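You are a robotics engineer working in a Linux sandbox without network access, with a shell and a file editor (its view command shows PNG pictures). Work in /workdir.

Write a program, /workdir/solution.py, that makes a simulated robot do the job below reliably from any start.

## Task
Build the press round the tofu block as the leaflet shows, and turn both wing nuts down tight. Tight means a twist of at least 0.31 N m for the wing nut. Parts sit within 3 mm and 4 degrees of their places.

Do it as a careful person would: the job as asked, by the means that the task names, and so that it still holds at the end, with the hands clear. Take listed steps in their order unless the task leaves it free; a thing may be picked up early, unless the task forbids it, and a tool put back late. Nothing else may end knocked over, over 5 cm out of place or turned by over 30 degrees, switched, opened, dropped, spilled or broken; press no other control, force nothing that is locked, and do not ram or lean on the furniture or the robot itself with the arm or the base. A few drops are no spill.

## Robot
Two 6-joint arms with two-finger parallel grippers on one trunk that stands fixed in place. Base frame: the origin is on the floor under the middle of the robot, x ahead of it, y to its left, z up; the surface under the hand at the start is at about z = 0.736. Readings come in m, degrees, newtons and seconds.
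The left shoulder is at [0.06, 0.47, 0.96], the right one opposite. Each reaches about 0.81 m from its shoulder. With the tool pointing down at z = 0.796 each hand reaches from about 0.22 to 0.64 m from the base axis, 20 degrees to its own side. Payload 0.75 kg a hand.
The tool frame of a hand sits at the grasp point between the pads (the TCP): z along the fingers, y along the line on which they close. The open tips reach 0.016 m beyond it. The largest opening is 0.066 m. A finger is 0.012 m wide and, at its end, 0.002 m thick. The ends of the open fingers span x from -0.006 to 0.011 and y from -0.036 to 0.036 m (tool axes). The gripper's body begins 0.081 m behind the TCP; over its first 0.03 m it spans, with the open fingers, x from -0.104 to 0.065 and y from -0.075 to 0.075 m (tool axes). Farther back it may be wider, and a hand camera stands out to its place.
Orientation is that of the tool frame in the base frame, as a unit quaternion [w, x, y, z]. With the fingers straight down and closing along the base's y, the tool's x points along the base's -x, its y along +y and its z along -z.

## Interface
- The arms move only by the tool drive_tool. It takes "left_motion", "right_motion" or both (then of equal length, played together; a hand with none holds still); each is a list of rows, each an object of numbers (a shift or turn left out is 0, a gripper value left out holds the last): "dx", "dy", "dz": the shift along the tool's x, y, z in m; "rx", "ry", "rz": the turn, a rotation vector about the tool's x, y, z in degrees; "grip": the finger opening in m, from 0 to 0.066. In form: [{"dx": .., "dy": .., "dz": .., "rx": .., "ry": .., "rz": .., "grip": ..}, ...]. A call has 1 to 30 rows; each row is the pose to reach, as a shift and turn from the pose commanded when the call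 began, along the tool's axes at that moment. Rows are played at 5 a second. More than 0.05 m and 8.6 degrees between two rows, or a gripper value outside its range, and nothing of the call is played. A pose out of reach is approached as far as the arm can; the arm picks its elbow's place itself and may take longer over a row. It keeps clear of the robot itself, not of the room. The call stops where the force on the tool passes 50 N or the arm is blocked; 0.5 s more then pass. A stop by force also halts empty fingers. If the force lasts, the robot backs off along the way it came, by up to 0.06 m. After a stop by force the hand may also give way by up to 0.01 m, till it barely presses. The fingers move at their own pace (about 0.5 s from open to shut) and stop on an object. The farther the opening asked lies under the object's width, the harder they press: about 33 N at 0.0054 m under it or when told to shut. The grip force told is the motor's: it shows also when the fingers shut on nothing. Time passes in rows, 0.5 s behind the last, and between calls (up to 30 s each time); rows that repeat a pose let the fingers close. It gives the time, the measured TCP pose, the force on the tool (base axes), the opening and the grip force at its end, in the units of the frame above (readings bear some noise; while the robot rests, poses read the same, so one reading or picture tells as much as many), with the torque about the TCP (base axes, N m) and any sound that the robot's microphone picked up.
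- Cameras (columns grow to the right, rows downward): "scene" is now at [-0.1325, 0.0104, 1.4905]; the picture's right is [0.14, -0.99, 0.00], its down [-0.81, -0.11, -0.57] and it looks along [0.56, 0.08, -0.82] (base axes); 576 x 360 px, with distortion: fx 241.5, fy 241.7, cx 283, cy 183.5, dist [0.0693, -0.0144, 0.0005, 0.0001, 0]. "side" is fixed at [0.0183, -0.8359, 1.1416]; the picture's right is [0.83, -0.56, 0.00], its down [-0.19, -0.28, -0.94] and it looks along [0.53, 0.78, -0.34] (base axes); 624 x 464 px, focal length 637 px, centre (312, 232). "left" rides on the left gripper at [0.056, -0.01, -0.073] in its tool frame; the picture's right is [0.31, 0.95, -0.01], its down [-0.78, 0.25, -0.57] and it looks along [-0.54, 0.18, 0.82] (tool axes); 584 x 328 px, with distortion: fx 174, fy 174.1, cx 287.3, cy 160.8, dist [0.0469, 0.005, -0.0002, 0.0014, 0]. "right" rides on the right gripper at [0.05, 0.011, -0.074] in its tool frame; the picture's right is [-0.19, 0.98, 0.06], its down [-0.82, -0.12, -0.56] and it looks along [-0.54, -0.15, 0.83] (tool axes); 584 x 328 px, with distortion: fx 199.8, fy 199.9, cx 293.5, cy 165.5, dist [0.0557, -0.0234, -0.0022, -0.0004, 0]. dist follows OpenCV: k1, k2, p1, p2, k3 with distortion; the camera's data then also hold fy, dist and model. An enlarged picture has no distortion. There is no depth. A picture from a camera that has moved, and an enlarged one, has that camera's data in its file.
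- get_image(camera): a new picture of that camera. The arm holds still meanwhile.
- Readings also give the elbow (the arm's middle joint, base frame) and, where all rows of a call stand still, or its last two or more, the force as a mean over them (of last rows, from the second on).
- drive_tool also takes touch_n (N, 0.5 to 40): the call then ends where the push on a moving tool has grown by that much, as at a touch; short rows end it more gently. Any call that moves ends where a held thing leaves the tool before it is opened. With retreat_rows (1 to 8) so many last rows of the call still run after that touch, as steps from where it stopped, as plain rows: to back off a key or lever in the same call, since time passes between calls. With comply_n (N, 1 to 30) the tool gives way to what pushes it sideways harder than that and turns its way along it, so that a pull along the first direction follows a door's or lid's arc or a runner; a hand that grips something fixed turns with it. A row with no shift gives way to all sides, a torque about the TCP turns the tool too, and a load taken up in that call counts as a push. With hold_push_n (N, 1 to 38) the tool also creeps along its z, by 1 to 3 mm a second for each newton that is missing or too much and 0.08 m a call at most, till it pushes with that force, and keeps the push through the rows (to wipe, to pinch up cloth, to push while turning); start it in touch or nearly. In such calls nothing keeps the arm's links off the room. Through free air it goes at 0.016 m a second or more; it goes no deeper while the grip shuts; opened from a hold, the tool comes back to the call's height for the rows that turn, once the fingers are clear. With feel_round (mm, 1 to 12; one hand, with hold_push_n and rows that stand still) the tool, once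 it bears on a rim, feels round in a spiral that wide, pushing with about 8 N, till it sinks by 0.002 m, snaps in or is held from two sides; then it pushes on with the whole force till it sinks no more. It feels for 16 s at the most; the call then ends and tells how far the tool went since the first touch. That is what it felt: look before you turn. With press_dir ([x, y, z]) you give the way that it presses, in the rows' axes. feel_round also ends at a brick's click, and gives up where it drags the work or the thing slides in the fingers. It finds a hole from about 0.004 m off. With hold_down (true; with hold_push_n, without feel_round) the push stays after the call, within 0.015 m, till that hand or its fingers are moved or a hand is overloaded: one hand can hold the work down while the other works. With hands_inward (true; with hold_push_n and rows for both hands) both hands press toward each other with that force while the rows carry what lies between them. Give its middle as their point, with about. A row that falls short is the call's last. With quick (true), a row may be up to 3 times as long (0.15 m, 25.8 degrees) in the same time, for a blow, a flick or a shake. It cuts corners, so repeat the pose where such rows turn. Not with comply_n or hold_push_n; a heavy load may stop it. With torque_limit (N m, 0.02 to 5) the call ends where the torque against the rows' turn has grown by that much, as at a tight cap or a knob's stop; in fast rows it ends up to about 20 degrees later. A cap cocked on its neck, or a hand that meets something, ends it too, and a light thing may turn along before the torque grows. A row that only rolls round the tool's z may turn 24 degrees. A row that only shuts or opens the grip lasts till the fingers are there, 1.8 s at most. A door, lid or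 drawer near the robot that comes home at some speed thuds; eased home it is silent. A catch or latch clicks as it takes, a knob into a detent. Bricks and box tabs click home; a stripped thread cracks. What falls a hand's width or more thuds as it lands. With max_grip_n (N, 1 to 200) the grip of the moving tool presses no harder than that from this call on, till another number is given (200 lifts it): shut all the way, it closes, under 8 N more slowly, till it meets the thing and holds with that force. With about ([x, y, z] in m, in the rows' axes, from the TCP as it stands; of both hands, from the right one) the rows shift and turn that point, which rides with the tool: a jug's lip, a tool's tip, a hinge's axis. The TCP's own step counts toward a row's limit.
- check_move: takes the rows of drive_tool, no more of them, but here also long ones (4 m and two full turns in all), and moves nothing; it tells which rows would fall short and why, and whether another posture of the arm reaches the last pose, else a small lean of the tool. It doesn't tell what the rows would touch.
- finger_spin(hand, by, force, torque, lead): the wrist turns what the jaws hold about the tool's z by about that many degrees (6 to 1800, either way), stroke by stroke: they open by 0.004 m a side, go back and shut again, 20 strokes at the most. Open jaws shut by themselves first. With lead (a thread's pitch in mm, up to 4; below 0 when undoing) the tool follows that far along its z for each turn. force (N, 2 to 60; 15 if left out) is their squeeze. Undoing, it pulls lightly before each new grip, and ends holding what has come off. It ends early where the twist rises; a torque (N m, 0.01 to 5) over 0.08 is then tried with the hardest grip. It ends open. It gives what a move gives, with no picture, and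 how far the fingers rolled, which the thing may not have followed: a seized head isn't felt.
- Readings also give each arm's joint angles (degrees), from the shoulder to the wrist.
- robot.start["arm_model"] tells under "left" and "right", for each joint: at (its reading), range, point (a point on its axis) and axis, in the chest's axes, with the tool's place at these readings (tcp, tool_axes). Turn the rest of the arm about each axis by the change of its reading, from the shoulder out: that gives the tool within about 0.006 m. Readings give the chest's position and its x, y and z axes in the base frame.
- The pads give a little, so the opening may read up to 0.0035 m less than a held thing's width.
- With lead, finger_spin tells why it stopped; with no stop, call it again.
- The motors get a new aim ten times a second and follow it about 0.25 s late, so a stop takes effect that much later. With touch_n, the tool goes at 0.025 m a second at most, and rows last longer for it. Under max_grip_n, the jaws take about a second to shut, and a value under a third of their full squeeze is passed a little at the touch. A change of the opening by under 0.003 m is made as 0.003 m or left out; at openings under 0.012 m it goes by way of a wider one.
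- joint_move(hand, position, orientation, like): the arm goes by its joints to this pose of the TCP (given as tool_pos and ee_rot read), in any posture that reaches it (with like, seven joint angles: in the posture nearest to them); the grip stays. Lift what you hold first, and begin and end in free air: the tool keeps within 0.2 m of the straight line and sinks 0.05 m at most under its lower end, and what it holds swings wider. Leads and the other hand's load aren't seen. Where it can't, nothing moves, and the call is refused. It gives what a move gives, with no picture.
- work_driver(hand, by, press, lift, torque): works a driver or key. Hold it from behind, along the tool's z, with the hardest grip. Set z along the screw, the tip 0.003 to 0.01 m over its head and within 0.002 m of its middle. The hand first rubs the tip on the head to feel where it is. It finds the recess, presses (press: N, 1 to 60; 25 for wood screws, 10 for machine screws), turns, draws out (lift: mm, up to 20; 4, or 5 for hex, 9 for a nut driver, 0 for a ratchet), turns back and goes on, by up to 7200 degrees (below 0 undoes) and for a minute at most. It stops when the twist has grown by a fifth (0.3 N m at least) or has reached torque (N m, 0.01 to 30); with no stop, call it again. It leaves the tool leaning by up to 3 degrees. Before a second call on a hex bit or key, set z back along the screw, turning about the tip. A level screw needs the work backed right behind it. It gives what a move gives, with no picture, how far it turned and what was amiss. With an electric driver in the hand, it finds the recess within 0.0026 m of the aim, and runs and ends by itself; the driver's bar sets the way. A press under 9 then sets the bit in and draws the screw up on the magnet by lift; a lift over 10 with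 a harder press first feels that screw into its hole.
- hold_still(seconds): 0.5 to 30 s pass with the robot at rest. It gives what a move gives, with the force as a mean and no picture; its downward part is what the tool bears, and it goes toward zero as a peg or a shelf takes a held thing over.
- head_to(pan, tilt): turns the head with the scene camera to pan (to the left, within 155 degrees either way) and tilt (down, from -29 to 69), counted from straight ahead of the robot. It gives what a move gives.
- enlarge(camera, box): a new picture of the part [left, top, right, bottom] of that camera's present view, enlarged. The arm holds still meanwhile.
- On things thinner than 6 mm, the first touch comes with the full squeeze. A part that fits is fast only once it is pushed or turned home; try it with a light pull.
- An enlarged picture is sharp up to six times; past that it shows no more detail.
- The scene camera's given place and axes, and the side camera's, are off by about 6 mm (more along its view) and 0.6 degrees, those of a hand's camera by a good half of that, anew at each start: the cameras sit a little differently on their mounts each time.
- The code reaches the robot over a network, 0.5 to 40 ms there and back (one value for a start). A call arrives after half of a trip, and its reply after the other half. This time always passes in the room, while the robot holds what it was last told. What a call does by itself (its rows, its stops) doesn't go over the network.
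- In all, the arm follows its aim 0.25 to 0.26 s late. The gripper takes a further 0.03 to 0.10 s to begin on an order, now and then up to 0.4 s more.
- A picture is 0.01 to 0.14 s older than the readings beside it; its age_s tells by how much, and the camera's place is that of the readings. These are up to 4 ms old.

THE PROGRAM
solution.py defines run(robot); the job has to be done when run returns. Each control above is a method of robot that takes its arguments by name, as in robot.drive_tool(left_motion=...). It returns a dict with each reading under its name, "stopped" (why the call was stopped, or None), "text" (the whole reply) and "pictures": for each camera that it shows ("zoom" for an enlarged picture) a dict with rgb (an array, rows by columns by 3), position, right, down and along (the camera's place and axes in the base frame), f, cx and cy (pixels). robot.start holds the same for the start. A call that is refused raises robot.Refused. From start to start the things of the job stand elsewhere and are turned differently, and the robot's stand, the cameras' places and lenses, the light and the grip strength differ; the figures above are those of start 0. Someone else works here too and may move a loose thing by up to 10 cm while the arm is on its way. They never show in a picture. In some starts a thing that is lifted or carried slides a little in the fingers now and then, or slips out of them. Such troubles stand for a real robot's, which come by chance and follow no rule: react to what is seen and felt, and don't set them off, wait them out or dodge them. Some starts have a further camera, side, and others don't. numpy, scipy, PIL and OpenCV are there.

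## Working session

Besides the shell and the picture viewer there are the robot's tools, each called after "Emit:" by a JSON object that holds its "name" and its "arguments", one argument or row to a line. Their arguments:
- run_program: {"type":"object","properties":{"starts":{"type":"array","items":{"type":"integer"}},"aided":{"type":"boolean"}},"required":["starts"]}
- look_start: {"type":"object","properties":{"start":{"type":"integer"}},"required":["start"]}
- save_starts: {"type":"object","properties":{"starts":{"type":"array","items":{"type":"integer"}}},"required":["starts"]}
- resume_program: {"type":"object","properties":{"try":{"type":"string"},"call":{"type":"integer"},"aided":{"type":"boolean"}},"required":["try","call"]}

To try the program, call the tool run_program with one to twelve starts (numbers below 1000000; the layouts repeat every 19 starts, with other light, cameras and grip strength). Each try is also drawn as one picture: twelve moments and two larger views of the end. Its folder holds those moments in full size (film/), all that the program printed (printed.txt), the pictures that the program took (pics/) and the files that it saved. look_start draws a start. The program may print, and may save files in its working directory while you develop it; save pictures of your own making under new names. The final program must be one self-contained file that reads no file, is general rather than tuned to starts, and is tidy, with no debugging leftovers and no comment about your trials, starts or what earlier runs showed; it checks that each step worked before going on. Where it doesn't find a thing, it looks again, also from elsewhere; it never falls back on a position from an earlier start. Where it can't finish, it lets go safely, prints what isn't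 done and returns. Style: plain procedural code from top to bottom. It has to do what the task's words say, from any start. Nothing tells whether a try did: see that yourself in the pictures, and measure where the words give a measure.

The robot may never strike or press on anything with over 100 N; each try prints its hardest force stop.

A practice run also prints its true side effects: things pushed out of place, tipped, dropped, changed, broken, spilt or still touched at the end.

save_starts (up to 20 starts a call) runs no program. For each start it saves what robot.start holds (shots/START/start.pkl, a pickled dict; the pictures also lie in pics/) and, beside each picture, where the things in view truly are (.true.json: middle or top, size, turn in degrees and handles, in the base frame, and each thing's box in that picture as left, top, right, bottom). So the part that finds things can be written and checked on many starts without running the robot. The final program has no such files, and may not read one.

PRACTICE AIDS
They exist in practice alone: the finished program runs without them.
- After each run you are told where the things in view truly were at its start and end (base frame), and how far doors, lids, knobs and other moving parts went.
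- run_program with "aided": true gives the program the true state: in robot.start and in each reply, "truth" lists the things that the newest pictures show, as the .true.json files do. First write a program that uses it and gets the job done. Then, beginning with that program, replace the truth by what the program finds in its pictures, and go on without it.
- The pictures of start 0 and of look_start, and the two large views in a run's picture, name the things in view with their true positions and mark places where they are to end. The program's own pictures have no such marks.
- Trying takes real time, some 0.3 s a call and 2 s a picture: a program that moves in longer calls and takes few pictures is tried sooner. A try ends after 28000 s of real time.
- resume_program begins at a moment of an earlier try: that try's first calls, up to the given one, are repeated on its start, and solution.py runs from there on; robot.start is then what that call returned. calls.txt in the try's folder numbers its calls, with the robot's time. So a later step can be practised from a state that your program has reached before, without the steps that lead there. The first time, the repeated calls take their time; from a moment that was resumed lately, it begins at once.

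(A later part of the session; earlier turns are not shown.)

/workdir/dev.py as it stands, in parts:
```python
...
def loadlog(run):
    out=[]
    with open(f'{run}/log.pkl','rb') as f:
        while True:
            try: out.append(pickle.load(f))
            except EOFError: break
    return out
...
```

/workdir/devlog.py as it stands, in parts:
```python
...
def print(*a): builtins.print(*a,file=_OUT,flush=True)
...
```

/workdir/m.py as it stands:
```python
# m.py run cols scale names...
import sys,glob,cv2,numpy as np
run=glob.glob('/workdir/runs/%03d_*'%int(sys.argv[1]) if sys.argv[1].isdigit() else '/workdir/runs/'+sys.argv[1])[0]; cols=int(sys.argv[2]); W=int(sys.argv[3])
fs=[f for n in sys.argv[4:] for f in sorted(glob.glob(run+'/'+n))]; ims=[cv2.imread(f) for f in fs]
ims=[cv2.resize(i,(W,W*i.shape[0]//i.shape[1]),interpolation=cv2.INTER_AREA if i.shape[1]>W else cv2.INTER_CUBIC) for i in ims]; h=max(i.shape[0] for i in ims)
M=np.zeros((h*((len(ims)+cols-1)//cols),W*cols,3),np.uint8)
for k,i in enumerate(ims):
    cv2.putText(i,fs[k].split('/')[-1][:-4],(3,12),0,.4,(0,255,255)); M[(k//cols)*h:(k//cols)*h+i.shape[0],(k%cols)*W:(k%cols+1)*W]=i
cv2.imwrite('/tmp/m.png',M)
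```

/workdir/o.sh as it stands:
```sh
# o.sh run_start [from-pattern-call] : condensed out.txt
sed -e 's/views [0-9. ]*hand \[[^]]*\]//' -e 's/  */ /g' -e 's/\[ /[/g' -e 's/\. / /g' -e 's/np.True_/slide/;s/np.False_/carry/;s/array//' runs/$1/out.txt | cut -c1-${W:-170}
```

```bash
cd /workdir && W=230 ./o.sh 025_start24 | awk '/TURNED right False/,0' | grep "look nut\|stroke\|pressing\|Trouble\|DOUBT" | head -24; cat > /tmp/q.py <<'E'
import sys,glob,pickle,numpy as np
from dev import loadlog
L=loadlog('runs/025_start24'); prev=0; c=0
for i,(name,kw,r) in enumerate(L):
    if name=='drive_tool' and 'left_motion' in kw and r['n']>1300:
        g=kw['left_motion'][0]['grip']
        if g>.06 and .02<prev<.03 and c<3:
            c+=1; print(*['[%d w%.1f f%.0f j%.0f]'%(q['n'],q['left_width']*1e3,q['left_gripper_force'],q['left_joint angles'][6]) for _,_,q in L[i-2:i+3] if 'left_width' in q])
        prev=g
E
PYTHONPATH=$PYTHONPATH:/workdir python /tmp/q.py
```

```text
 pressing [0.6 0.7 -0.2 0.5 -0.1 0.1] [-5.8, -7.7, 25.7]
 [1296] look nut m 0.93/244 moved [0 0.2 -0.3 0 0 -0 ]
 [1303] look nut m 0.90/234 moved [0 0.1 -0.2 0 0 0.1]
 stroke fr 0.08 op 24.1 -21:-0.03 -18:-0.01 -15:-0.03 -12:0.00 -10:0.02 -6:0.01 -3:0.01 -0:0.01 2:-0.02 6:-0.03 9:0.02 12:0.01 14:0.03 18:0.04 21:0.04 23:0.04 27:-0.04 30:0.01 32:-0.01 36:-0.01 38:0.06 42:0.02 45:-0.00 48:0.00 51:
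 [1391] look nut m 0.94/185 moved [-0.2 0.2 2.3 0 0 -4.8]
 stroke fr 0.04 op 24.1 -21:0.00 -18:-0.04 -15:-0.05 -12:-0.03 -9:0.02 -6:-0.04 -3:0.02 -0:0.03 3:0.01 6:0.01 8:0.05 12:-0.00 15:0.02 18:0.02 21:0.02 24:0.02 27:-0.02 30:-0.01 33:-0.01 36:0.00 39:0.01 42:-0.00 45:0.00 48:0.03 51:0
 [1467] look nut m 0.93/184 moved [-0.1 -0.1 -0 0 0 -2.9]
 stroke fr 0.07 op 24.1 -21:-0.06 -19:-0.01 -15:0.00 -12:-0.01 -10:0.02 -7:0.02 -3:-0.01 -1:-0.02 3:0.03 5:0.03 9:0.04 12:0.02 15:0.09 17:0.06 21:0.01 23:0.01 26:0.05 30:-0.00 32:0.03 35:0.05 38:0.03 42:0.02 45:0.01 48:0.01 50:0.0
 [1546] look nut m 0.95/157 moved [-0.2 0 -0.2 0 0 -4.7]
 stroke fr 0.04 op 23.8 -21:-0.03 -18:0.01 -15:0.03 -12:-0.02 -9:-0.03 -6:-0.00 -3:-0.03 -0:-0.02 3:0.00 5:0.02 9:-0.01 11:-0.01 14:0.00 18:-0.03 21:0.00 24:0.03 27:0.00 30:0.02 32:0.01 36:0.02 39:0.05 41:0.01 45:0.07 47:0.05 50:-
 [1624] look nut m 0.48/199 moved [-0.5 -0.1 -3.7 0 0 8.9]
 [1624] look nut m 0.93/175 moved [-0.8 0.2 -4.1 0 0 -13.4]
 stroke fr 0.03 op 24.6 -21:-0.01 -18:-0.00 -15:-0.06 -12:0.01 -9:-0.01 -6:-0.02 -3:0.01 -0:0.03 3:0.02 6:0.03 8:0.04 12:0.02 15:0.01 17:0.02 21:0.01 24:0.02 27:0.04 29:0.01 32:-0.01 36:0.01 38:0.03 42:0.02 44:-0.02 48:-0.01 51:-0
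 [1699] look nut m 0.45/196 moved [-0.5 -0.1 -3.7 0 0 6.1]
 [1699] look nut m 0.44/197 moved [-1.5 -0.1 -2.7 0 0 8.4]
Trouble: a nut is not on its rod.
 DOUBT nut 0.2126345046861793 55
Trouble: the nut has left its place.
[1384 w24.1 f1 j-164] [1385 w24.1 f1 j-167] [1386 w66.1 f0 j-158] [1387 w66.1 f0 j43] [1388 w66.1 f0 j38]
[1460 w24.1 f1 j-166] [1461 w24.1 f1 j-168] [1462 w65.8 f0 j-159] [1463 w65.8 f0 j42] [1464 w65.8 f0 j37]
[1539 w24.1 f0 j-164] [1540 w24.1 f1 j-168] [1541 w66.1 f0 j-158] [1542 w66.1 f0 j42] [1543 w66.1 f0 j37]
```

```bash
cd /workdir && cat > /tmp/q.py <<'E'
import sys,glob,pickle,numpy as np
from dev import loadlog
np.set_printoptions(suppress=True,precision=1,linewidth=200)
L=loadlog('runs/025_start24')
for name,kw,r in L:
    if name=='drive_tool' and 1545<r['n']<1700 and (r['n']%7==0 or r['n']>1692): print(r['n'],np.delete(r['left_joint angles'],2),(np.array(r['left_tool_pos'])*1e3),r['left_contact_force'],r['left_ft_torque'],r['left_width'])
E
PYTHONPATH=$PYTHONPATH:/workdir python /tmp/q.py; python m.py 025_start24 3 520 'look1546_*' 'look1699_*'
```

```text
1547 [52.8 32.6 74.4  3.8 73.5 32. ] [350.2  66.2 893.9] [0.3, 0.1, -3.0] [-0.02, -0.05, 0.07] 0.0661
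1554 [52.8 32.6 74.4  4.  72.8 23. ] [351.6  63.8 893.5] [-0.9, 1.5, 0.5] [0.02, -0.04, 0.11] 0.0238
1561 [52.8 32.6 74.3  4.1 72.8  2.1] [351.2  63.6 893.8] [-0.7, 0.7, 1.2] [0.0, 0.0, 0.1] 0.0238
1568 [ 52.8  32.6  74.3   4.1  73.  -19.2] [350.6  63.7 893.8] [0.0, 0.2, 1.0] [0.03, -0.05, 0.08] 0.0238
1575 [ 52.9  32.6  74.3   4.   73.4 -39.9] [349.5  64.5 894.1] [-0.6, 0.9, 1.0] [-0.08, -0.03, 0.13] 0.0238
1582 [ 53.   32.6  74.3   3.8  73.9 -61. ] [348.6  66.3 893.9] [-1.6, 2.2, -0.1] [-0.07, -0.03, 0.08] 0.0238
1589 [ 52.9  32.6  74.3   3.7  74.2 -82.1] [348.9  67.2 894.1] [-2.2, 1.9, -0.1] [-0.02, 0.03, 0.15] 0.0241
1596 [  52.9   32.6   74.2    2.8   75.2 -103.2] [349.   71.6 894.6] [1.2, -1.7, 2.6] [0.05, 0.05, 0.11] 0.0238
1603 [  52.9   32.6   74.     2.    76.2 -124.2] [350.   75.1 895.2] [-0.5, 1.7, -0.4] [-0.08, -0.09, 0.06] 0.0238
1610 [  52.8   32.6   74.     1.7   77.3 -144.9] [348.9  79.3 895.8] [-0.7, 1.2, 0.6] [0.0, -0.06, 0.05] 0.0238
1617 [  52.8   32.6   74.     1.7   77.8 -166. ] [347.8  80.5 895.9] [1.7, -1.9, 0.8] [-0.01, -0.04, 0.07] 0.0238
1631 [52.8 32.2 75.1  3.7 72.2 18.4] [351.5  65.3 893.9] [-0.5, 1.8, 0.8] [0.05, 0.0, 0.06] 0.0246
1638 [52.8 32.2 75.   4.2 72.5 -2.7] [349.8  64.7 894.7] [-1.5, 0.0, 0.3] [0.03, 0.0, 0.1] 0.0246
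1645 [ 52.9  32.1  74.8   4.2  73.4 -23.7] [347.7  66.1 895.5] [-3.2, 3.0, -0.1] [-0.06, -0.01, 0.08] 0.0246
1652 [ 53.   32.2  74.8   4.3  74.2 -44.6] [345.   67.1 895.7] [-0.6, 0.2, 1.8] [0.1, 0.03, 0.08] 0.0249
1659 [ 53.1  32.2  74.7   4.2  76.1 -65.6] [341.   72.1 896.3] [-0.7, 0.1, 0.8] [-0.09, -0.05, 0.08] 0.0246
1666 [ 53.   32.2  74.7   4.5  77.8 -87. ] [336.8  76.2 896.7] [-0.9, -0.6, -0.9] [0.06, 0.02, 0.06] 0.0246
1673 [  52.8   32.2   74.7    5.2   78.  -107.7] [335.8  76.5 897.1] [2.2, -3.8, 1.6] [0.07, 0.01, 0.08] 0.0246
1680 [  52.8   32.2   74.7    5.9   78.5 -128.8] [333.1  76.5 897.5] [-1.0, 2.0, -0.8] [0.04, -0.02, 0.06] 0.0246
1687 [  52.8   32.2   74.7    6.4   79.5 -149.7] [329.8  77.8 898. ] [-2.4, 2.0, 1.1] [0.04, -0.03, 0.06] 0.0246
1693 [  52.8   32.2   74.7    7.    80.  -167.7] [326.9  77.9 898.3] [-1.1, 1.4, -0.4] [-0.04, -0.07, 0.05] 0.0246
1694 [  52.8   32.2   74.6    7.1   80.3 -158.6] [326.2  78.5 898.8] [-3.1, 4.7, -0.9] [-0.05, -0.04, -0.04] 0.0661
1695 [53.1 32.1 74.5  7.2 80.4 42. ] [324.8  76.3 900.2] [-1.0, 0.7, 0.9] [-0.05, -0.05, -0.06] 0.0661
1696 [53.1 32.1 74.5  7.2 80.5 37. ] [324.7  76.6 900.3] [-1.3, 1.5, 0.8] [-0.01, 0.02, 0.05] 0.0661
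```

View /tmp/m.png

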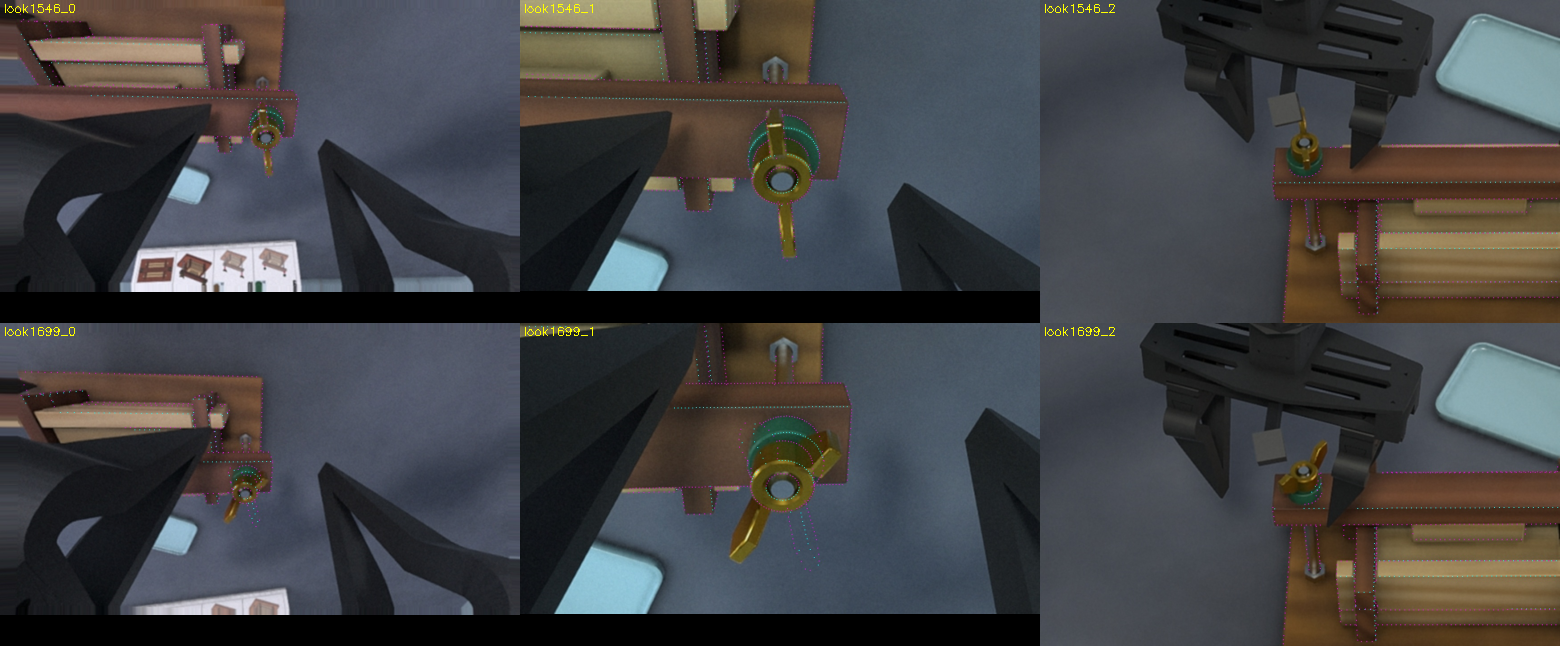

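```bash
cd /workdir && cat > /tmp/q.py <<'E'
import sys,glob,pickle,numpy as np
from dev import loadlog
np.set_printoptions(suppress=True,precision=1,linewidth=200)
L=loadlog('runs/025_start21')
I=[i for i,(n,kw,r) in enumerate(L) if n=='drive_tool' and 'left_motion' in kw and r['n']>1900 and abs(r['left_ft_torque'][2])>.3][0]
for name,kw,r in L[I-2:I+3]: print(r['n'],round(kw['left_motion'][-1]['rz'],2),np.delete(r['left_joint angles'],2),(np.array(r['left_tool_pos'])*1e3),r['left_contact_force'],r['left_ft_torque'],r['left_width'],r['left_gripper_force'])
E
PYTHONPATH=$PYTHONPATH:/workdir python /tmp/q.py; for s in 19 21 23 24; do echo == $s; ./o.sh 025_start$s | grep -B2 "Trouble" | grep -v "^--\|centre\|stroke" | head -14 | cut -c1-140; ./o.sh 025_start$s | grep TRUE | tail -1; done; echo == 27; ./o.sh 025_start27 | grep -B5 "Trouble" | head -12
```

```text
2057 3.0 [ 51.8  34.9  73.7   0.2  71.2 -58.3] [372.2  72.2 876.2] [-0.9, -0.6, -1.0] [0.05, 0.0, 0.11] 0.023 0.7
2058 3.0 [ 51.8  34.9  73.7   0.2  71.2 -61.3] [372.3  72.2 876.2] [-0.3, -1.0, -0.1] [0.03, 0.05, 0.07] 0.023 1.5
2059 3.0 [ 51.8  34.9  73.7   0.2  71.2 -63.6] [372.3  72.2 876.2] [-0.1, -1.1, -1.3] [0.12, 0.06, 0.39] 0.023 1.2
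2060 1.0 [ 51.7  34.9  73.7   0.3  71.1 -64.1] [372.5  72.1 876.2] [-0.5, -2.1, -0.1] [0.36, 0.21, 0.8] 0.023 1.0
2061 -10.04 [ 51.7  34.9  73.7   0.2  71.1 -56. ] [372.8  72.5 876. ] [-0.8, 0.3, 1.0] [0.04, 0.04, 0.0] 0.0657 0.0
== 19
Trouble: the wide end does not go into its place.
 [1097] look nut m 0.00/170 moved [-0 -0 0 0 0 0.]
 [1097] look nut m 0.00/168 moved [4.6 3.7 0 0 0 1.1]
Trouble: the nut is not where it was.
 [1546] look nut m 0.14/135 moved [-0 0.1 -1.8 0 0 2.5]
 [1546] look nut m 0.26/74 moved [-0.4 0.3 -11.5 0 0 -32.3]
Trouble: a nut is not on its rod.
 review
 DOUBT nut 0.2340172252683975 55
Trouble: the nut has left its place.
 [1563] look nut m 0.11/223 moved [-2.5 0.7 0 0 0 -1.4]
 [1563] look nut m 0.11/222 moved [-2.5 0.8 0 0 0 -2 ]
Trouble: the nut is not where it was.
 [1573] look nut m 0.12/221 moved [-0.5 0.2 0 0 0 -1 ]
 TRUE yaw -94.0 t 1.0 ns 0.6 ns 0.6 we 1.1 we 1.3 ws 0.9 ws 0.8 ne 1.1 ne 0.9 p 1.0 b 1.0 c 1.4 c 0.8 n 1.2 n 0.6
== 21
 [441] look narrow end m 0.87/66 moved [-2.8 -0.6 3.5 0.2 2.6 0.3]
 PLACED narrow end [-2.8 -1.6 3.6 -0.2 2.6 -0.1]
Trouble: the narrow end does not sit down in its place.
 pick miss [-0.2 -0.4 -3.7 -0.3 0 -0.3] opening 2.7 of 15.401152040908828
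Trouble: the fingers missed the nut.
 TRUE yaw -96.0 t 2.2 ns 0.7 ns 0.7 we 1.2 we 0.9 ws 1.6 ws 0.8 ne 1.9 ne 1.2 p !(-2.9 -1.3 -1.5 0) b !(0.1 -1.0 -2.3 0) c !(0.6 -0.3 -2.6 0) c 1.7 n 1.4 n !(0.5 0.7 -2.2
== 23
 review plate 0.27 [0 0 0.] LOST
 search plate [('0.97', ([735., -268., 736.])), ('0.97', array([735., -268., 736.]))]
Trouble: the plate could not be brought within reach.
 pick miss [0.2 0.4 0.9 0.2 -0.6 -0.4] opening 43.1 of 44.23970981945444
 [880] STOP drive_tool stopped in row 7 (right hand): the held thing left the tool; the commanded pose is now the measured one
Trouble: stopped in row 7 (right hand): the held thing left the tool; the commanded pose is now the measured one.
 [1737] look nut m 0.43/169 moved [-0.6 -0.4 -3.8 0 0 -7.4]
 [1737] look nut m 0.56/152 moved [-1.5 -1 -1.4 0 0 -20.7]
Trouble: a nut is not on its rod.
 review
 DOUBT nut 0.4343029445151628 58
Trouble: the nut has left its place.
 search nut [('0.70', ([772., 226., 736.])), ('0.67', array([789., -4., 736.]))]
 INSPECT t 0.39 [0.5 -0.9 -0.5] ns 1.00 [-0.5 1.7 0.1] ns 0.96 [-0.1 0.8 -0.4] wd 0.92 [-0.4 1.5 0.6] wd 0.99 [-0.7 1.8 0.3] wd 0.99 [-0.8 1
 TRUE yaw -90.0 t 2.3 ns 2.2 ns 1.5 we 1.8 we 0.6 ws 1.5 ws 2.2 ne !(-1.4 -2.0 0.7 1) ne 1.6 p !(-3.0 -2.0 -0.5 1) b !(-2.0 -2.0 -0.3 0) c 1.5 c 1.8 n 1.3 n 1.4
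== 24
 [371] look narrow end m 0.00/167 moved [0.1 -0.1 0 0 0 0 ]
 [371] look narrow end m 0.07/171 moved [-23.4 18.2 0 0 0 -0.1]
Trouble: the narrow end is not where it was.
 [1699] look nut m 0.45/196 moved [-0.5 -0.1 -3.7 0 0 6.1]
 [1699] look nut m 0.44/197 moved [-1.5 -0.1 -2.7 0 0 8.4]
Trouble: a nut is not on its rod.
 review
 DOUBT nut 0.2126345046861793 55
Trouble: the nut has left its place.
 TRUE yaw -90.0 t 1.2 ns 1.0 ns 1.6 we 1.4 we 1.3 ws 1.3 ws 1.2 ne 1.3 ne 1.1 p 2.3 b 1.0 c 0.9 c 1.3 n 0.7 n 1.9
== 27
 sink -1.1 [-1.2 0.4 -1.2 -0.2 0.3 0.2]
 centre [-1.2 0.4 -1.2 -0.2 0.3 0.2] 1.3
 centre [-0.1 0.3 -0.9 -0.2 0.1 -0 ] 0.3
 pick miss [0.1 -0.3 0.9 0.2 -0.1 0 ] opening 10.9 of 11.981671880758997
 [433] look narrow end m 0.99/104 moved [0.3 0.6 1.4 -0.3 -1.2 0.5]
Trouble: the narrow end sits badly in the fingers.
--
 sink 2.5 [-0.6 0.6 3.2 -0.1 0.3 -0.1]
 sink 0.3 [-0.3 -0.1 0.8 -0.2 0.2 0 ]
 centre [-0.3 -0.1 0.8 -0.2 0.2 0 ] 0.4
 pick miss [0.3 0.1 -0.8 0.2 -0.2 -0 ] opening 10.9 of 11.981671880758997
 [466] look narrow end m 0.98/109 moved [-0.7 0.1 0.9 -0.3 -1.3 0.6]
```

```bash
cd /workdir && cat > tr.py <<'E'
# tr.py run_start name... : offsets of things in the base frame over time (printed at changes)
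import sys,numpy as np
from dev import loadlog
L=loadlog('runs/'+sys.argv[1])
for name in sys.argv[2:]:
    last=None; print(name,end=': '); W=[]
    for n,kw,r in L:
        T=r.get('truth') or []; b=[t for t in T if t['name']=='press base']; t=[t for t in T if name in t['name']]
        if not(b and t and r['pictures']): continue
        b=b[0]; t=t[0]; a=np.radians(b['yaw']); d=(np.array(t['centre'])-b['centre'])*1e3; d=np.array([d[0]*np.cos(a)+d[1]*np.sin(a),-d[0]*np.sin(a)+d[1]*np.cos(a),(t['foot_top_z'][0]-b['foot_top_z'][0])*1e3])
        if np.abs(d[:2]).max()>8: continue
        W=(W+[d])[-3:]; m=np.median(W,0)
        if last is None or np.abs(m-last).max()>.9: print('%d(%.0f %.0f %.0f)'%(r['n'],*m),end=' '); last=m
    print()
E
for s in 19 21 23 24; do echo == $s; PYTHONPATH=$PYTHONPATH:/workdir python tr.py 025_start$s tofu plate | cut -c1-620; ./o.sh 025_start$s | grep "checkpoint" | awk '{printf "%s ",$2}'; echo; done
```

```text
== 19
tofu: 94(-4 -1 51) 99(-1 0 37) 104(-0 -1 27) 111(-1 0 27) 407(0 0 27) 558(1 -0 27) 901(0 0 27) 1015(0 1 27) 1027(0 0 27) 1061(1 -0 27) 1178(1 1 27) 1198(1 -0 27) 1210(1 1 27) 1238(1 0 27) 1263(1 1 27) 1389(1 0 27) 1467(0 0 27) 1545(-0 1 27) 
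plate: 762(1 -0 105) 766(-0 -1 95) 777(1 -1 69) 844(1 -1 68) 1015(1 -0 68) 1027(1 -1 68) 1038(1 -0 68) 1049(1 -1 68) 1061(1 -0 68) 1210(2 -0 68) 1251(2 -1 68) 1263(2 0 68) 1467(1 -1 68) 1545(0 -1 68) 
32 51 112 155 214 502 563 613 663 702 744 778 845 903 945 995 1091 1176 1281 1596 
== 21
tofu: 89(-2 2 44) 94(0 0 33) 102(1 1 25) 273(0 0 25) 789(0 1 25) 800(1 -0 25) 812(0 0 25) 860(1 -0 25) 1051(0 0 25) 1187(-0 1 25) 1265(1 0 25) 1340(-0 1 25) 1361(0 0 25) 1454(-1 1 25) 1529(-0 1 25) 1606(0 0 25) 1681(1 1 24) 1705(-0 1 24) 1712(1 1 24) 1791(2 0 24) 1867(5 0 24) 1942(1 0 24) 2020(-2 -0 24) 
plate: 533(0 1 99) 537(0 1 91) 558(0 1 64) 672(0 0 64) 771(0 1 64) 800(1 1 64) 812(0 1 64) 823(0 0 64) 835(0 1 64) 846(0 0 64) 1027(-0 1 64) 1051(0 0 64) 1092(-1 -0 64) 1098(0 0 64) 1187(-0 1 64) 1265(0 0 64) 1340(-2 1 63) 1350(-2 -0 63) 1454(-3 -0 63) 1529(-2 -0 63) 1606(2 0 63) 1681(2 1 62) 1712(3 1 62) 1791(2 1 62) 1867(1 1 62) 1942(-2 -0 61) 2020(-3 -1 61) 
32 50 107 141 184 230 274 317 362 401 514 559 631 674 718 769 864 996 1078 1347 1689 2067 
== 23
tofu: 91(-3 2 51) 95(-0 -1 36) 103(1 -1 27) 108(0 0 28) 941(-0 -1 28) 996(0 0 28) 1007(-0 -1 28) 1042(0 0 28) 1154(-0 -1 28) 1219(0 0 28) 1231(-0 -1 28) 1245(0 0 28) 1461(-0 -1 27) 1536(-2 -1 27) 1651(-3 0 27) 1736(-5 -1 27) 
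plate: 663(-1 -1 105) 667(-1 0 100) 691(0 0 70) 941(-0 -1 70) 972(1 -1 70) 984(0 0 70) 1007(-0 -1 70) 1031(0 0 70) 1154(-0 -1 70) 1257(0 0 70) 1383(1 -0 70) 1461(-2 -2 69) 1536(-3 -2 69) 1651(-3 -1 69) 1743(-4 -1 69) 
32 50 109 156 220 280 335 376 420 460 503 692 760 816 865 939 1047 1152 1274 1542 
== 24
tofu: 91(-2 1 48) 97(0 0 35) 103(1 -1 27) 111(0 0 27) 364(1 -0 27) 765(0 0 27) 821(1 -0 27) 877(1 1 27) 957(1 -0 27) 1011(0 0 27) 1033(1 -0 27) 1048(0 0 27) 1198(1 -0 27) 1275(0 1 27) 1295(2 1 27) 1390(4 -0 27) 1466(2 -0 26) 1545(-1 0 26) 1623(-3 0 26) 1698(-4 -1 26) 
plate: 510(-0 -2 101) 515(1 -0 92) 533(1 -0 67) 877(1 1 67) 957(1 -0 67) 1011(0 0 67) 1033(1 -0 67) 1048(0 0 67) 1198(1 -0 67) 1275(1 1 67) 1283(2 1 67) 1295(3 1 67) 1390(3 -0 67) 1466(-1 0 67) 1545(-0 -1 66) 1623(-1 0 66) 
32 50 112 149 186 233 278 321 365 410 457 534 604 655 708 763 881 955 1086 1280 
```

```bash
cd /workdir && cat > /tmp/q.py <<'E'
import sys,numpy as np,re
from dev import loadlog
for run,n0 in(('025_start21',1040),('025_start24',1060),('024_start5',640),('024_start8',640),('024_start7',900)):
    L=loadlog('runs/'+run); print(run); last=-99
    for n,kw,r in L:
        if 'time' in r: tt=r['time']
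        if n=='drive_tool': side='L' if 'left_motion' in kw else 'R'
        T=r.get('truth') or []; b=[t for t in T if t['name']=='press base']
        if not(b and r['pictures']) or r['n']<n0 or tt-last<30 or kw.get('camera')!='scene': continue
        last=tt; b=b[0]; a=np.radians(b['yaw']); s=''
        for name in('tofu','plate','bar','collar','nut'):
            for t in sorted([t for t in T if name in t['name']],key=lambda t:-t['centre'][1]):
                d=(np.array(t['centre'])-b['centre'])*1e3; x=d[0]*np.cos(a)+d[1]*np.sin(a); z=(sum(t['foot_top_z'])+t['centre'][2])/3*1e3-b['foot_top_z'][0]*1e3
                s+=name[0]+('%.0f/'%x if abs(x)<30 else '')+'%.1f '%z
        print('%d t%.0f %s %s|'%(r['n'],tt,side,s))
    if run=='025_start21': print(T[1])
E
PYTHONPATH=$PYTHONPATH:/workdir python /tmp/q.py | head -90
```

```text
025_start21
1041 t1709 L t1/44.3 p-0/80.0 b1/105.0 c118.3 c118.3 n136.0 n133.7 |
1064 t1747 L t-0/44.3 p-0/80.0 b1/105.0 c118.3 c118.3 n134.7 n133.7 |
1082 t1781 R t-0/44.3 p-0/80.0 b1/105.0 c118.3 c118.3 n134.3 n133.7 |
1188 t1891 L t-0/44.3 p-0/80.0 b1/105.0 c118.3 c118.3 n133.7 n133.7 |
1266 t1968 L t1/44.3 p-0/80.0 b1/105.0 c118.3 c118.3 n133.0 n133.7 |
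1341 t2041 L t-0/44.0 p-2/79.7 b-1/105.0 c118.0 c119.0 n132.3 n133.7 |
1362 t2078 R t-0/44.0 p-2/79.7 b-1/105.0 c118.0 c119.0 n132.3 n133.7 |
1455 t2169 R t-1/44.0 p-3/79.7 b-2/105.0 c118.0 c118.7 n132.3 n133.0 |
1530 t2243 R t-0/44.0 p-2/79.3 b-1/104.3 c118.0 c118.0 n132.3 n132.3 |
1607 t2319 R t-0/44.0 p2/79.0 b1/104.0 c118.0 c117.0 n132.3 n131.7 |
1682 t2392 R t1/43.7 p2/78.7 b2/103.7 c118.0 c117.0 n132.3 n131.3 |
1706 t2437 L t-0/43.7 p2/78.7 b1/103.7 c118.0 c117.0 n132.3 n131.3 |
1792 t2523 L t2/43.7 p2/78.3 b1/104.0 c117.0 c117.0 n131.7 n131.3 |
1868 t2598 L t5/43.3 p1/78.3 b-1/103.3 c116.7 c117.0 n131.0 n131.3 |
1943 t2672 L t1/43.3 p-2/77.7 b-1/103.0 c116.0 c117.0 n130.7 n131.3 |
2021 t2748 L t-2/43.0 p-3/77.3 b-1/102.3 c115.3 c116.3 n130.0 n131.3 |
2064 t2789 L t-2/43.0 p-3/77.3 b0/102.3 c115.0 c116.7 n129.7 n131.3 |
{'name': 'tofu block', 'centre': [0.363, -0.025, 0.776], 'size': [0.11, 0.048, 0.039], 'yaw': 84.0, 'tilt': 0, 'foot_top_z': [0.757, 0.796]}
025_start24
1060 t1747 L t0/47.0 t4.7 p0/84.3 b0/111.0 c125.0 n142.0 n141.0 |
1083 t1784 L t0/47.0 t4.7 p0/84.3 b0/111.0 c125.0 n141.0 n141.0 |
1109 t1820 R t0/47.0 p0/84.3 b1/111.0 c125.0 c125.0 n141.0 n141.0 |
1199 t1906 R t1/47.0 p1/84.3 b1/111.0 c125.0 c125.0 n141.0 n140.3 |
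1276 t1981 R t0/47.0 p1/84.3 b1/111.0 c125.7 c124.7 n141.0 n140.0 |
1296 t2017 L t2/47.0 t4.7 p3/84.3 b2/110.7 c125.3 n141.0 n140.0 |
1391 t2110 L t4/47.0 t4.7 p3/84.0 b1/110.3 c125.0 n140.0 n140.0 |
1467 t2184 L t2/46.7 t4.7 p-1/84.0 b-2/110.3 c124.0 n139.0 n140.0 |
1546 t2262 L t-1/46.3 t4.7 p-0/83.3 b-1/110.0 c123.3 n139.0 n140.0 |
1624 t2340 L t-3/46.3 t4.7 p-1/83.3 b-1/110.0 c123.3 n139.0 n140.0 |
1699 t2415 L t-4/46.3 t4.7 p-1/83.0 b-1/110.0 c123.0 n138.7 n140.0 |
024_start5
644 t1051 L t-1/47.0 p1/84.3 b-1/111.0 c125.0 c125.0 n145.7 n141.0 |
671 t1092 L t-0/47.0 p1/84.3 b-1/111.0 c125.0 c125.0 n144.0 n141.0 |
705 t1140 L t-1/47.0 p-0/84.3 b-1/111.0 c125.0 c125.0 n143.0 n141.0 |
729 t1178 L t-1/47.0 p-0/84.3 b-1/111.0 c125.0 c125.0 n142.0 n141.0 |
752 t1213 R t-1/47.0 p-0/84.3 b-1/111.0 c125.0 c125.0 n141.0 n141.0 |
796 t1256 R t-1/47.0 p-0/84.3 b-1/111.0 c125.0 c125.0 n141.0 n140.7 |
844 t1304 R t-0/47.0 p1/84.3 b-0/110.7 c125.0 c125.0 n141.0 n140.0 |
897 t1357 R t-0/46.7 p3/84.0 b2/110.0 c124.3 c124.0 n141.0 n139.0 |
941 t1404 R t-0/46.3 p4/83.0 b1/109.3 c124.0 c123.3 n141.0 n139.0 |
998 t1461 L t-0/46.3 p3/83.0 b1/109.7 c124.0 c123.3 n140.3 n139.0 |
1053 t1518 L t-0/46.3 p3/83.0 b1/109.7 c124.0 c123.3 n140.0 n139.0 |
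1107 t1572 L t-0/46.3 p3/83.0 b1/109.7 c124.0 c123.3 n139.0 n139.0 |
1158 t1628 L t-0/47.0 p3/84.3 b1/110.7 c125.0 c125.0 n140.0 n140.0 |
1181 t1659 L t-0/47.0 p3/84.3 b1/110.7 c125.0 c125.0 n140.0 n140.0 |
1206 t1691 L t-0/47.0 p3/84.3 b1/110.7 c125.0 c125.0 n140.0 n140.0 |
1229 t1722 L t-0/47.0 p3/84.3 b1/110.7 c125.0 c125.0 n140.0 n140.0 |
024_start8
640 t1086 R t-0/46.0 p-1/83.0 b-0/109.0 c123.0 c123.0 n139.0 n10.0 |
661 t1131 R t-0/46.0 p-1/83.0 b-0/109.0 c123.0 c123.0 n10.0 n139.0 |
705 t1188 L t-0/46.0 p-1/83.0 b0/109.0 c123.0 c123.0 n144.0 n139.0 |
729 t1221 L t1/46.0 p-0/83.0 b1/109.0 c123.0 c123.0 n143.0 n139.0 |
753 t1259 L t1/46.0 p-0/83.0 b1/109.0 c123.0 c123.0 n142.0 n139.0 |
793 t1315 L t1/46.0 p-0/83.0 b1/109.0 c123.0 c123.0 n140.7 n139.0 |
826 t1367 L t1/46.0 p-0/83.0 b1/109.0 c123.0 c123.0 n139.0 n139.0 |
892 t1435 R t1/46.0 p-0/83.0 b1/109.0 c123.0 c123.0 n139.0 n139.0 |
940 t1483 R t1/46.0 p-0/83.0 b1/109.3 c124.0 c123.0 n139.0 n138.0 |
993 t1536 R t1/46.0 p1/83.0 b2/109.0 c124.0 c122.0 n139.0 n137.0 |
1019 t1570 L t1/46.0 p1/83.0 b2/109.0 c124.0 c122.0 n139.0 n137.0 |
1073 t1624 L t1/46.0 p1/82.7 b2/109.0 c123.7 c122.0 n139.0 n137.0 |
1124 t1676 L t1/46.0 p2/82.0 b2/108.7 c123.0 c122.0 n138.0 n137.0 |
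1169 t1721 L t-0/46.0 p1/82.0 b1/108.0 c122.0 c122.0 n137.0 n137.0 |
1194 t1755 R t-0/46.0 p1/83.0 b1/109.0 c123.0 c123.0 n138.0 n138.0 |
1215 t1785 L t-0/46.0 p1/83.0 b1/109.0 c123.0 c123.0 n138.0 n138.0 |
024_start7
916 t1474 R t1/48.0 p-1/86.3 b1/113.0 c127.7 c127.7 n144.0 n144.0 |
979 t1538 R t1/48.0 p-0/86.3 b1/113.0 c127.7 c127.7 n144.0 n143.3 |
1033 t1592 R t1/48.0 p-1/86.3 b1/113.0 c128.3 c127.0 n144.0 n142.7 |
1079 t1639 R t1/47.7 p1/85.7 b2/113.0 c128.7 c126.3 n144.0 n142.0 |
1125 t1689 R t1/47.3 p1/85.3 b1/113.0 c128.3 c125.7 n144.0 n141.3 |
1183 t1750 L t1/47.3 p2/85.3 b2/112.3 c128.0 c125.7 n143.7 n141.3 |
1251 t1826 L t-0/47.3 p2/84.7 b1/112.0 c127.0 c126.0 n143.0 n141.3 |
1300 t1877 L t1/47.0 p3/84.3 b2/111.3 c126.0 c126.0 n142.3 n141.3 |
1360 t1945 L t1/47.0 p3/84.7 b2/111.3 c126.0 c126.0 n141.7 n141.3 |
1416 t2009 L t-0/47.0 p2/84.3 b1/111.3 c125.3 c126.0 n141.0 n141.3 |
1473 t2068 R t-0/47.0 p3/84.0 b1/110.7 c125.3 c125.0 n141.0 n140.7 |
1500 t2104 R t1/47.0 p3/84.0 b2/111.0 c125.3 c125.3 n141.0 n141.0 |
1518 t2137 R t1/47.0 p3/84.0 b2/111.0 c125.3 c125.3 n141.0 n141.0 |
```

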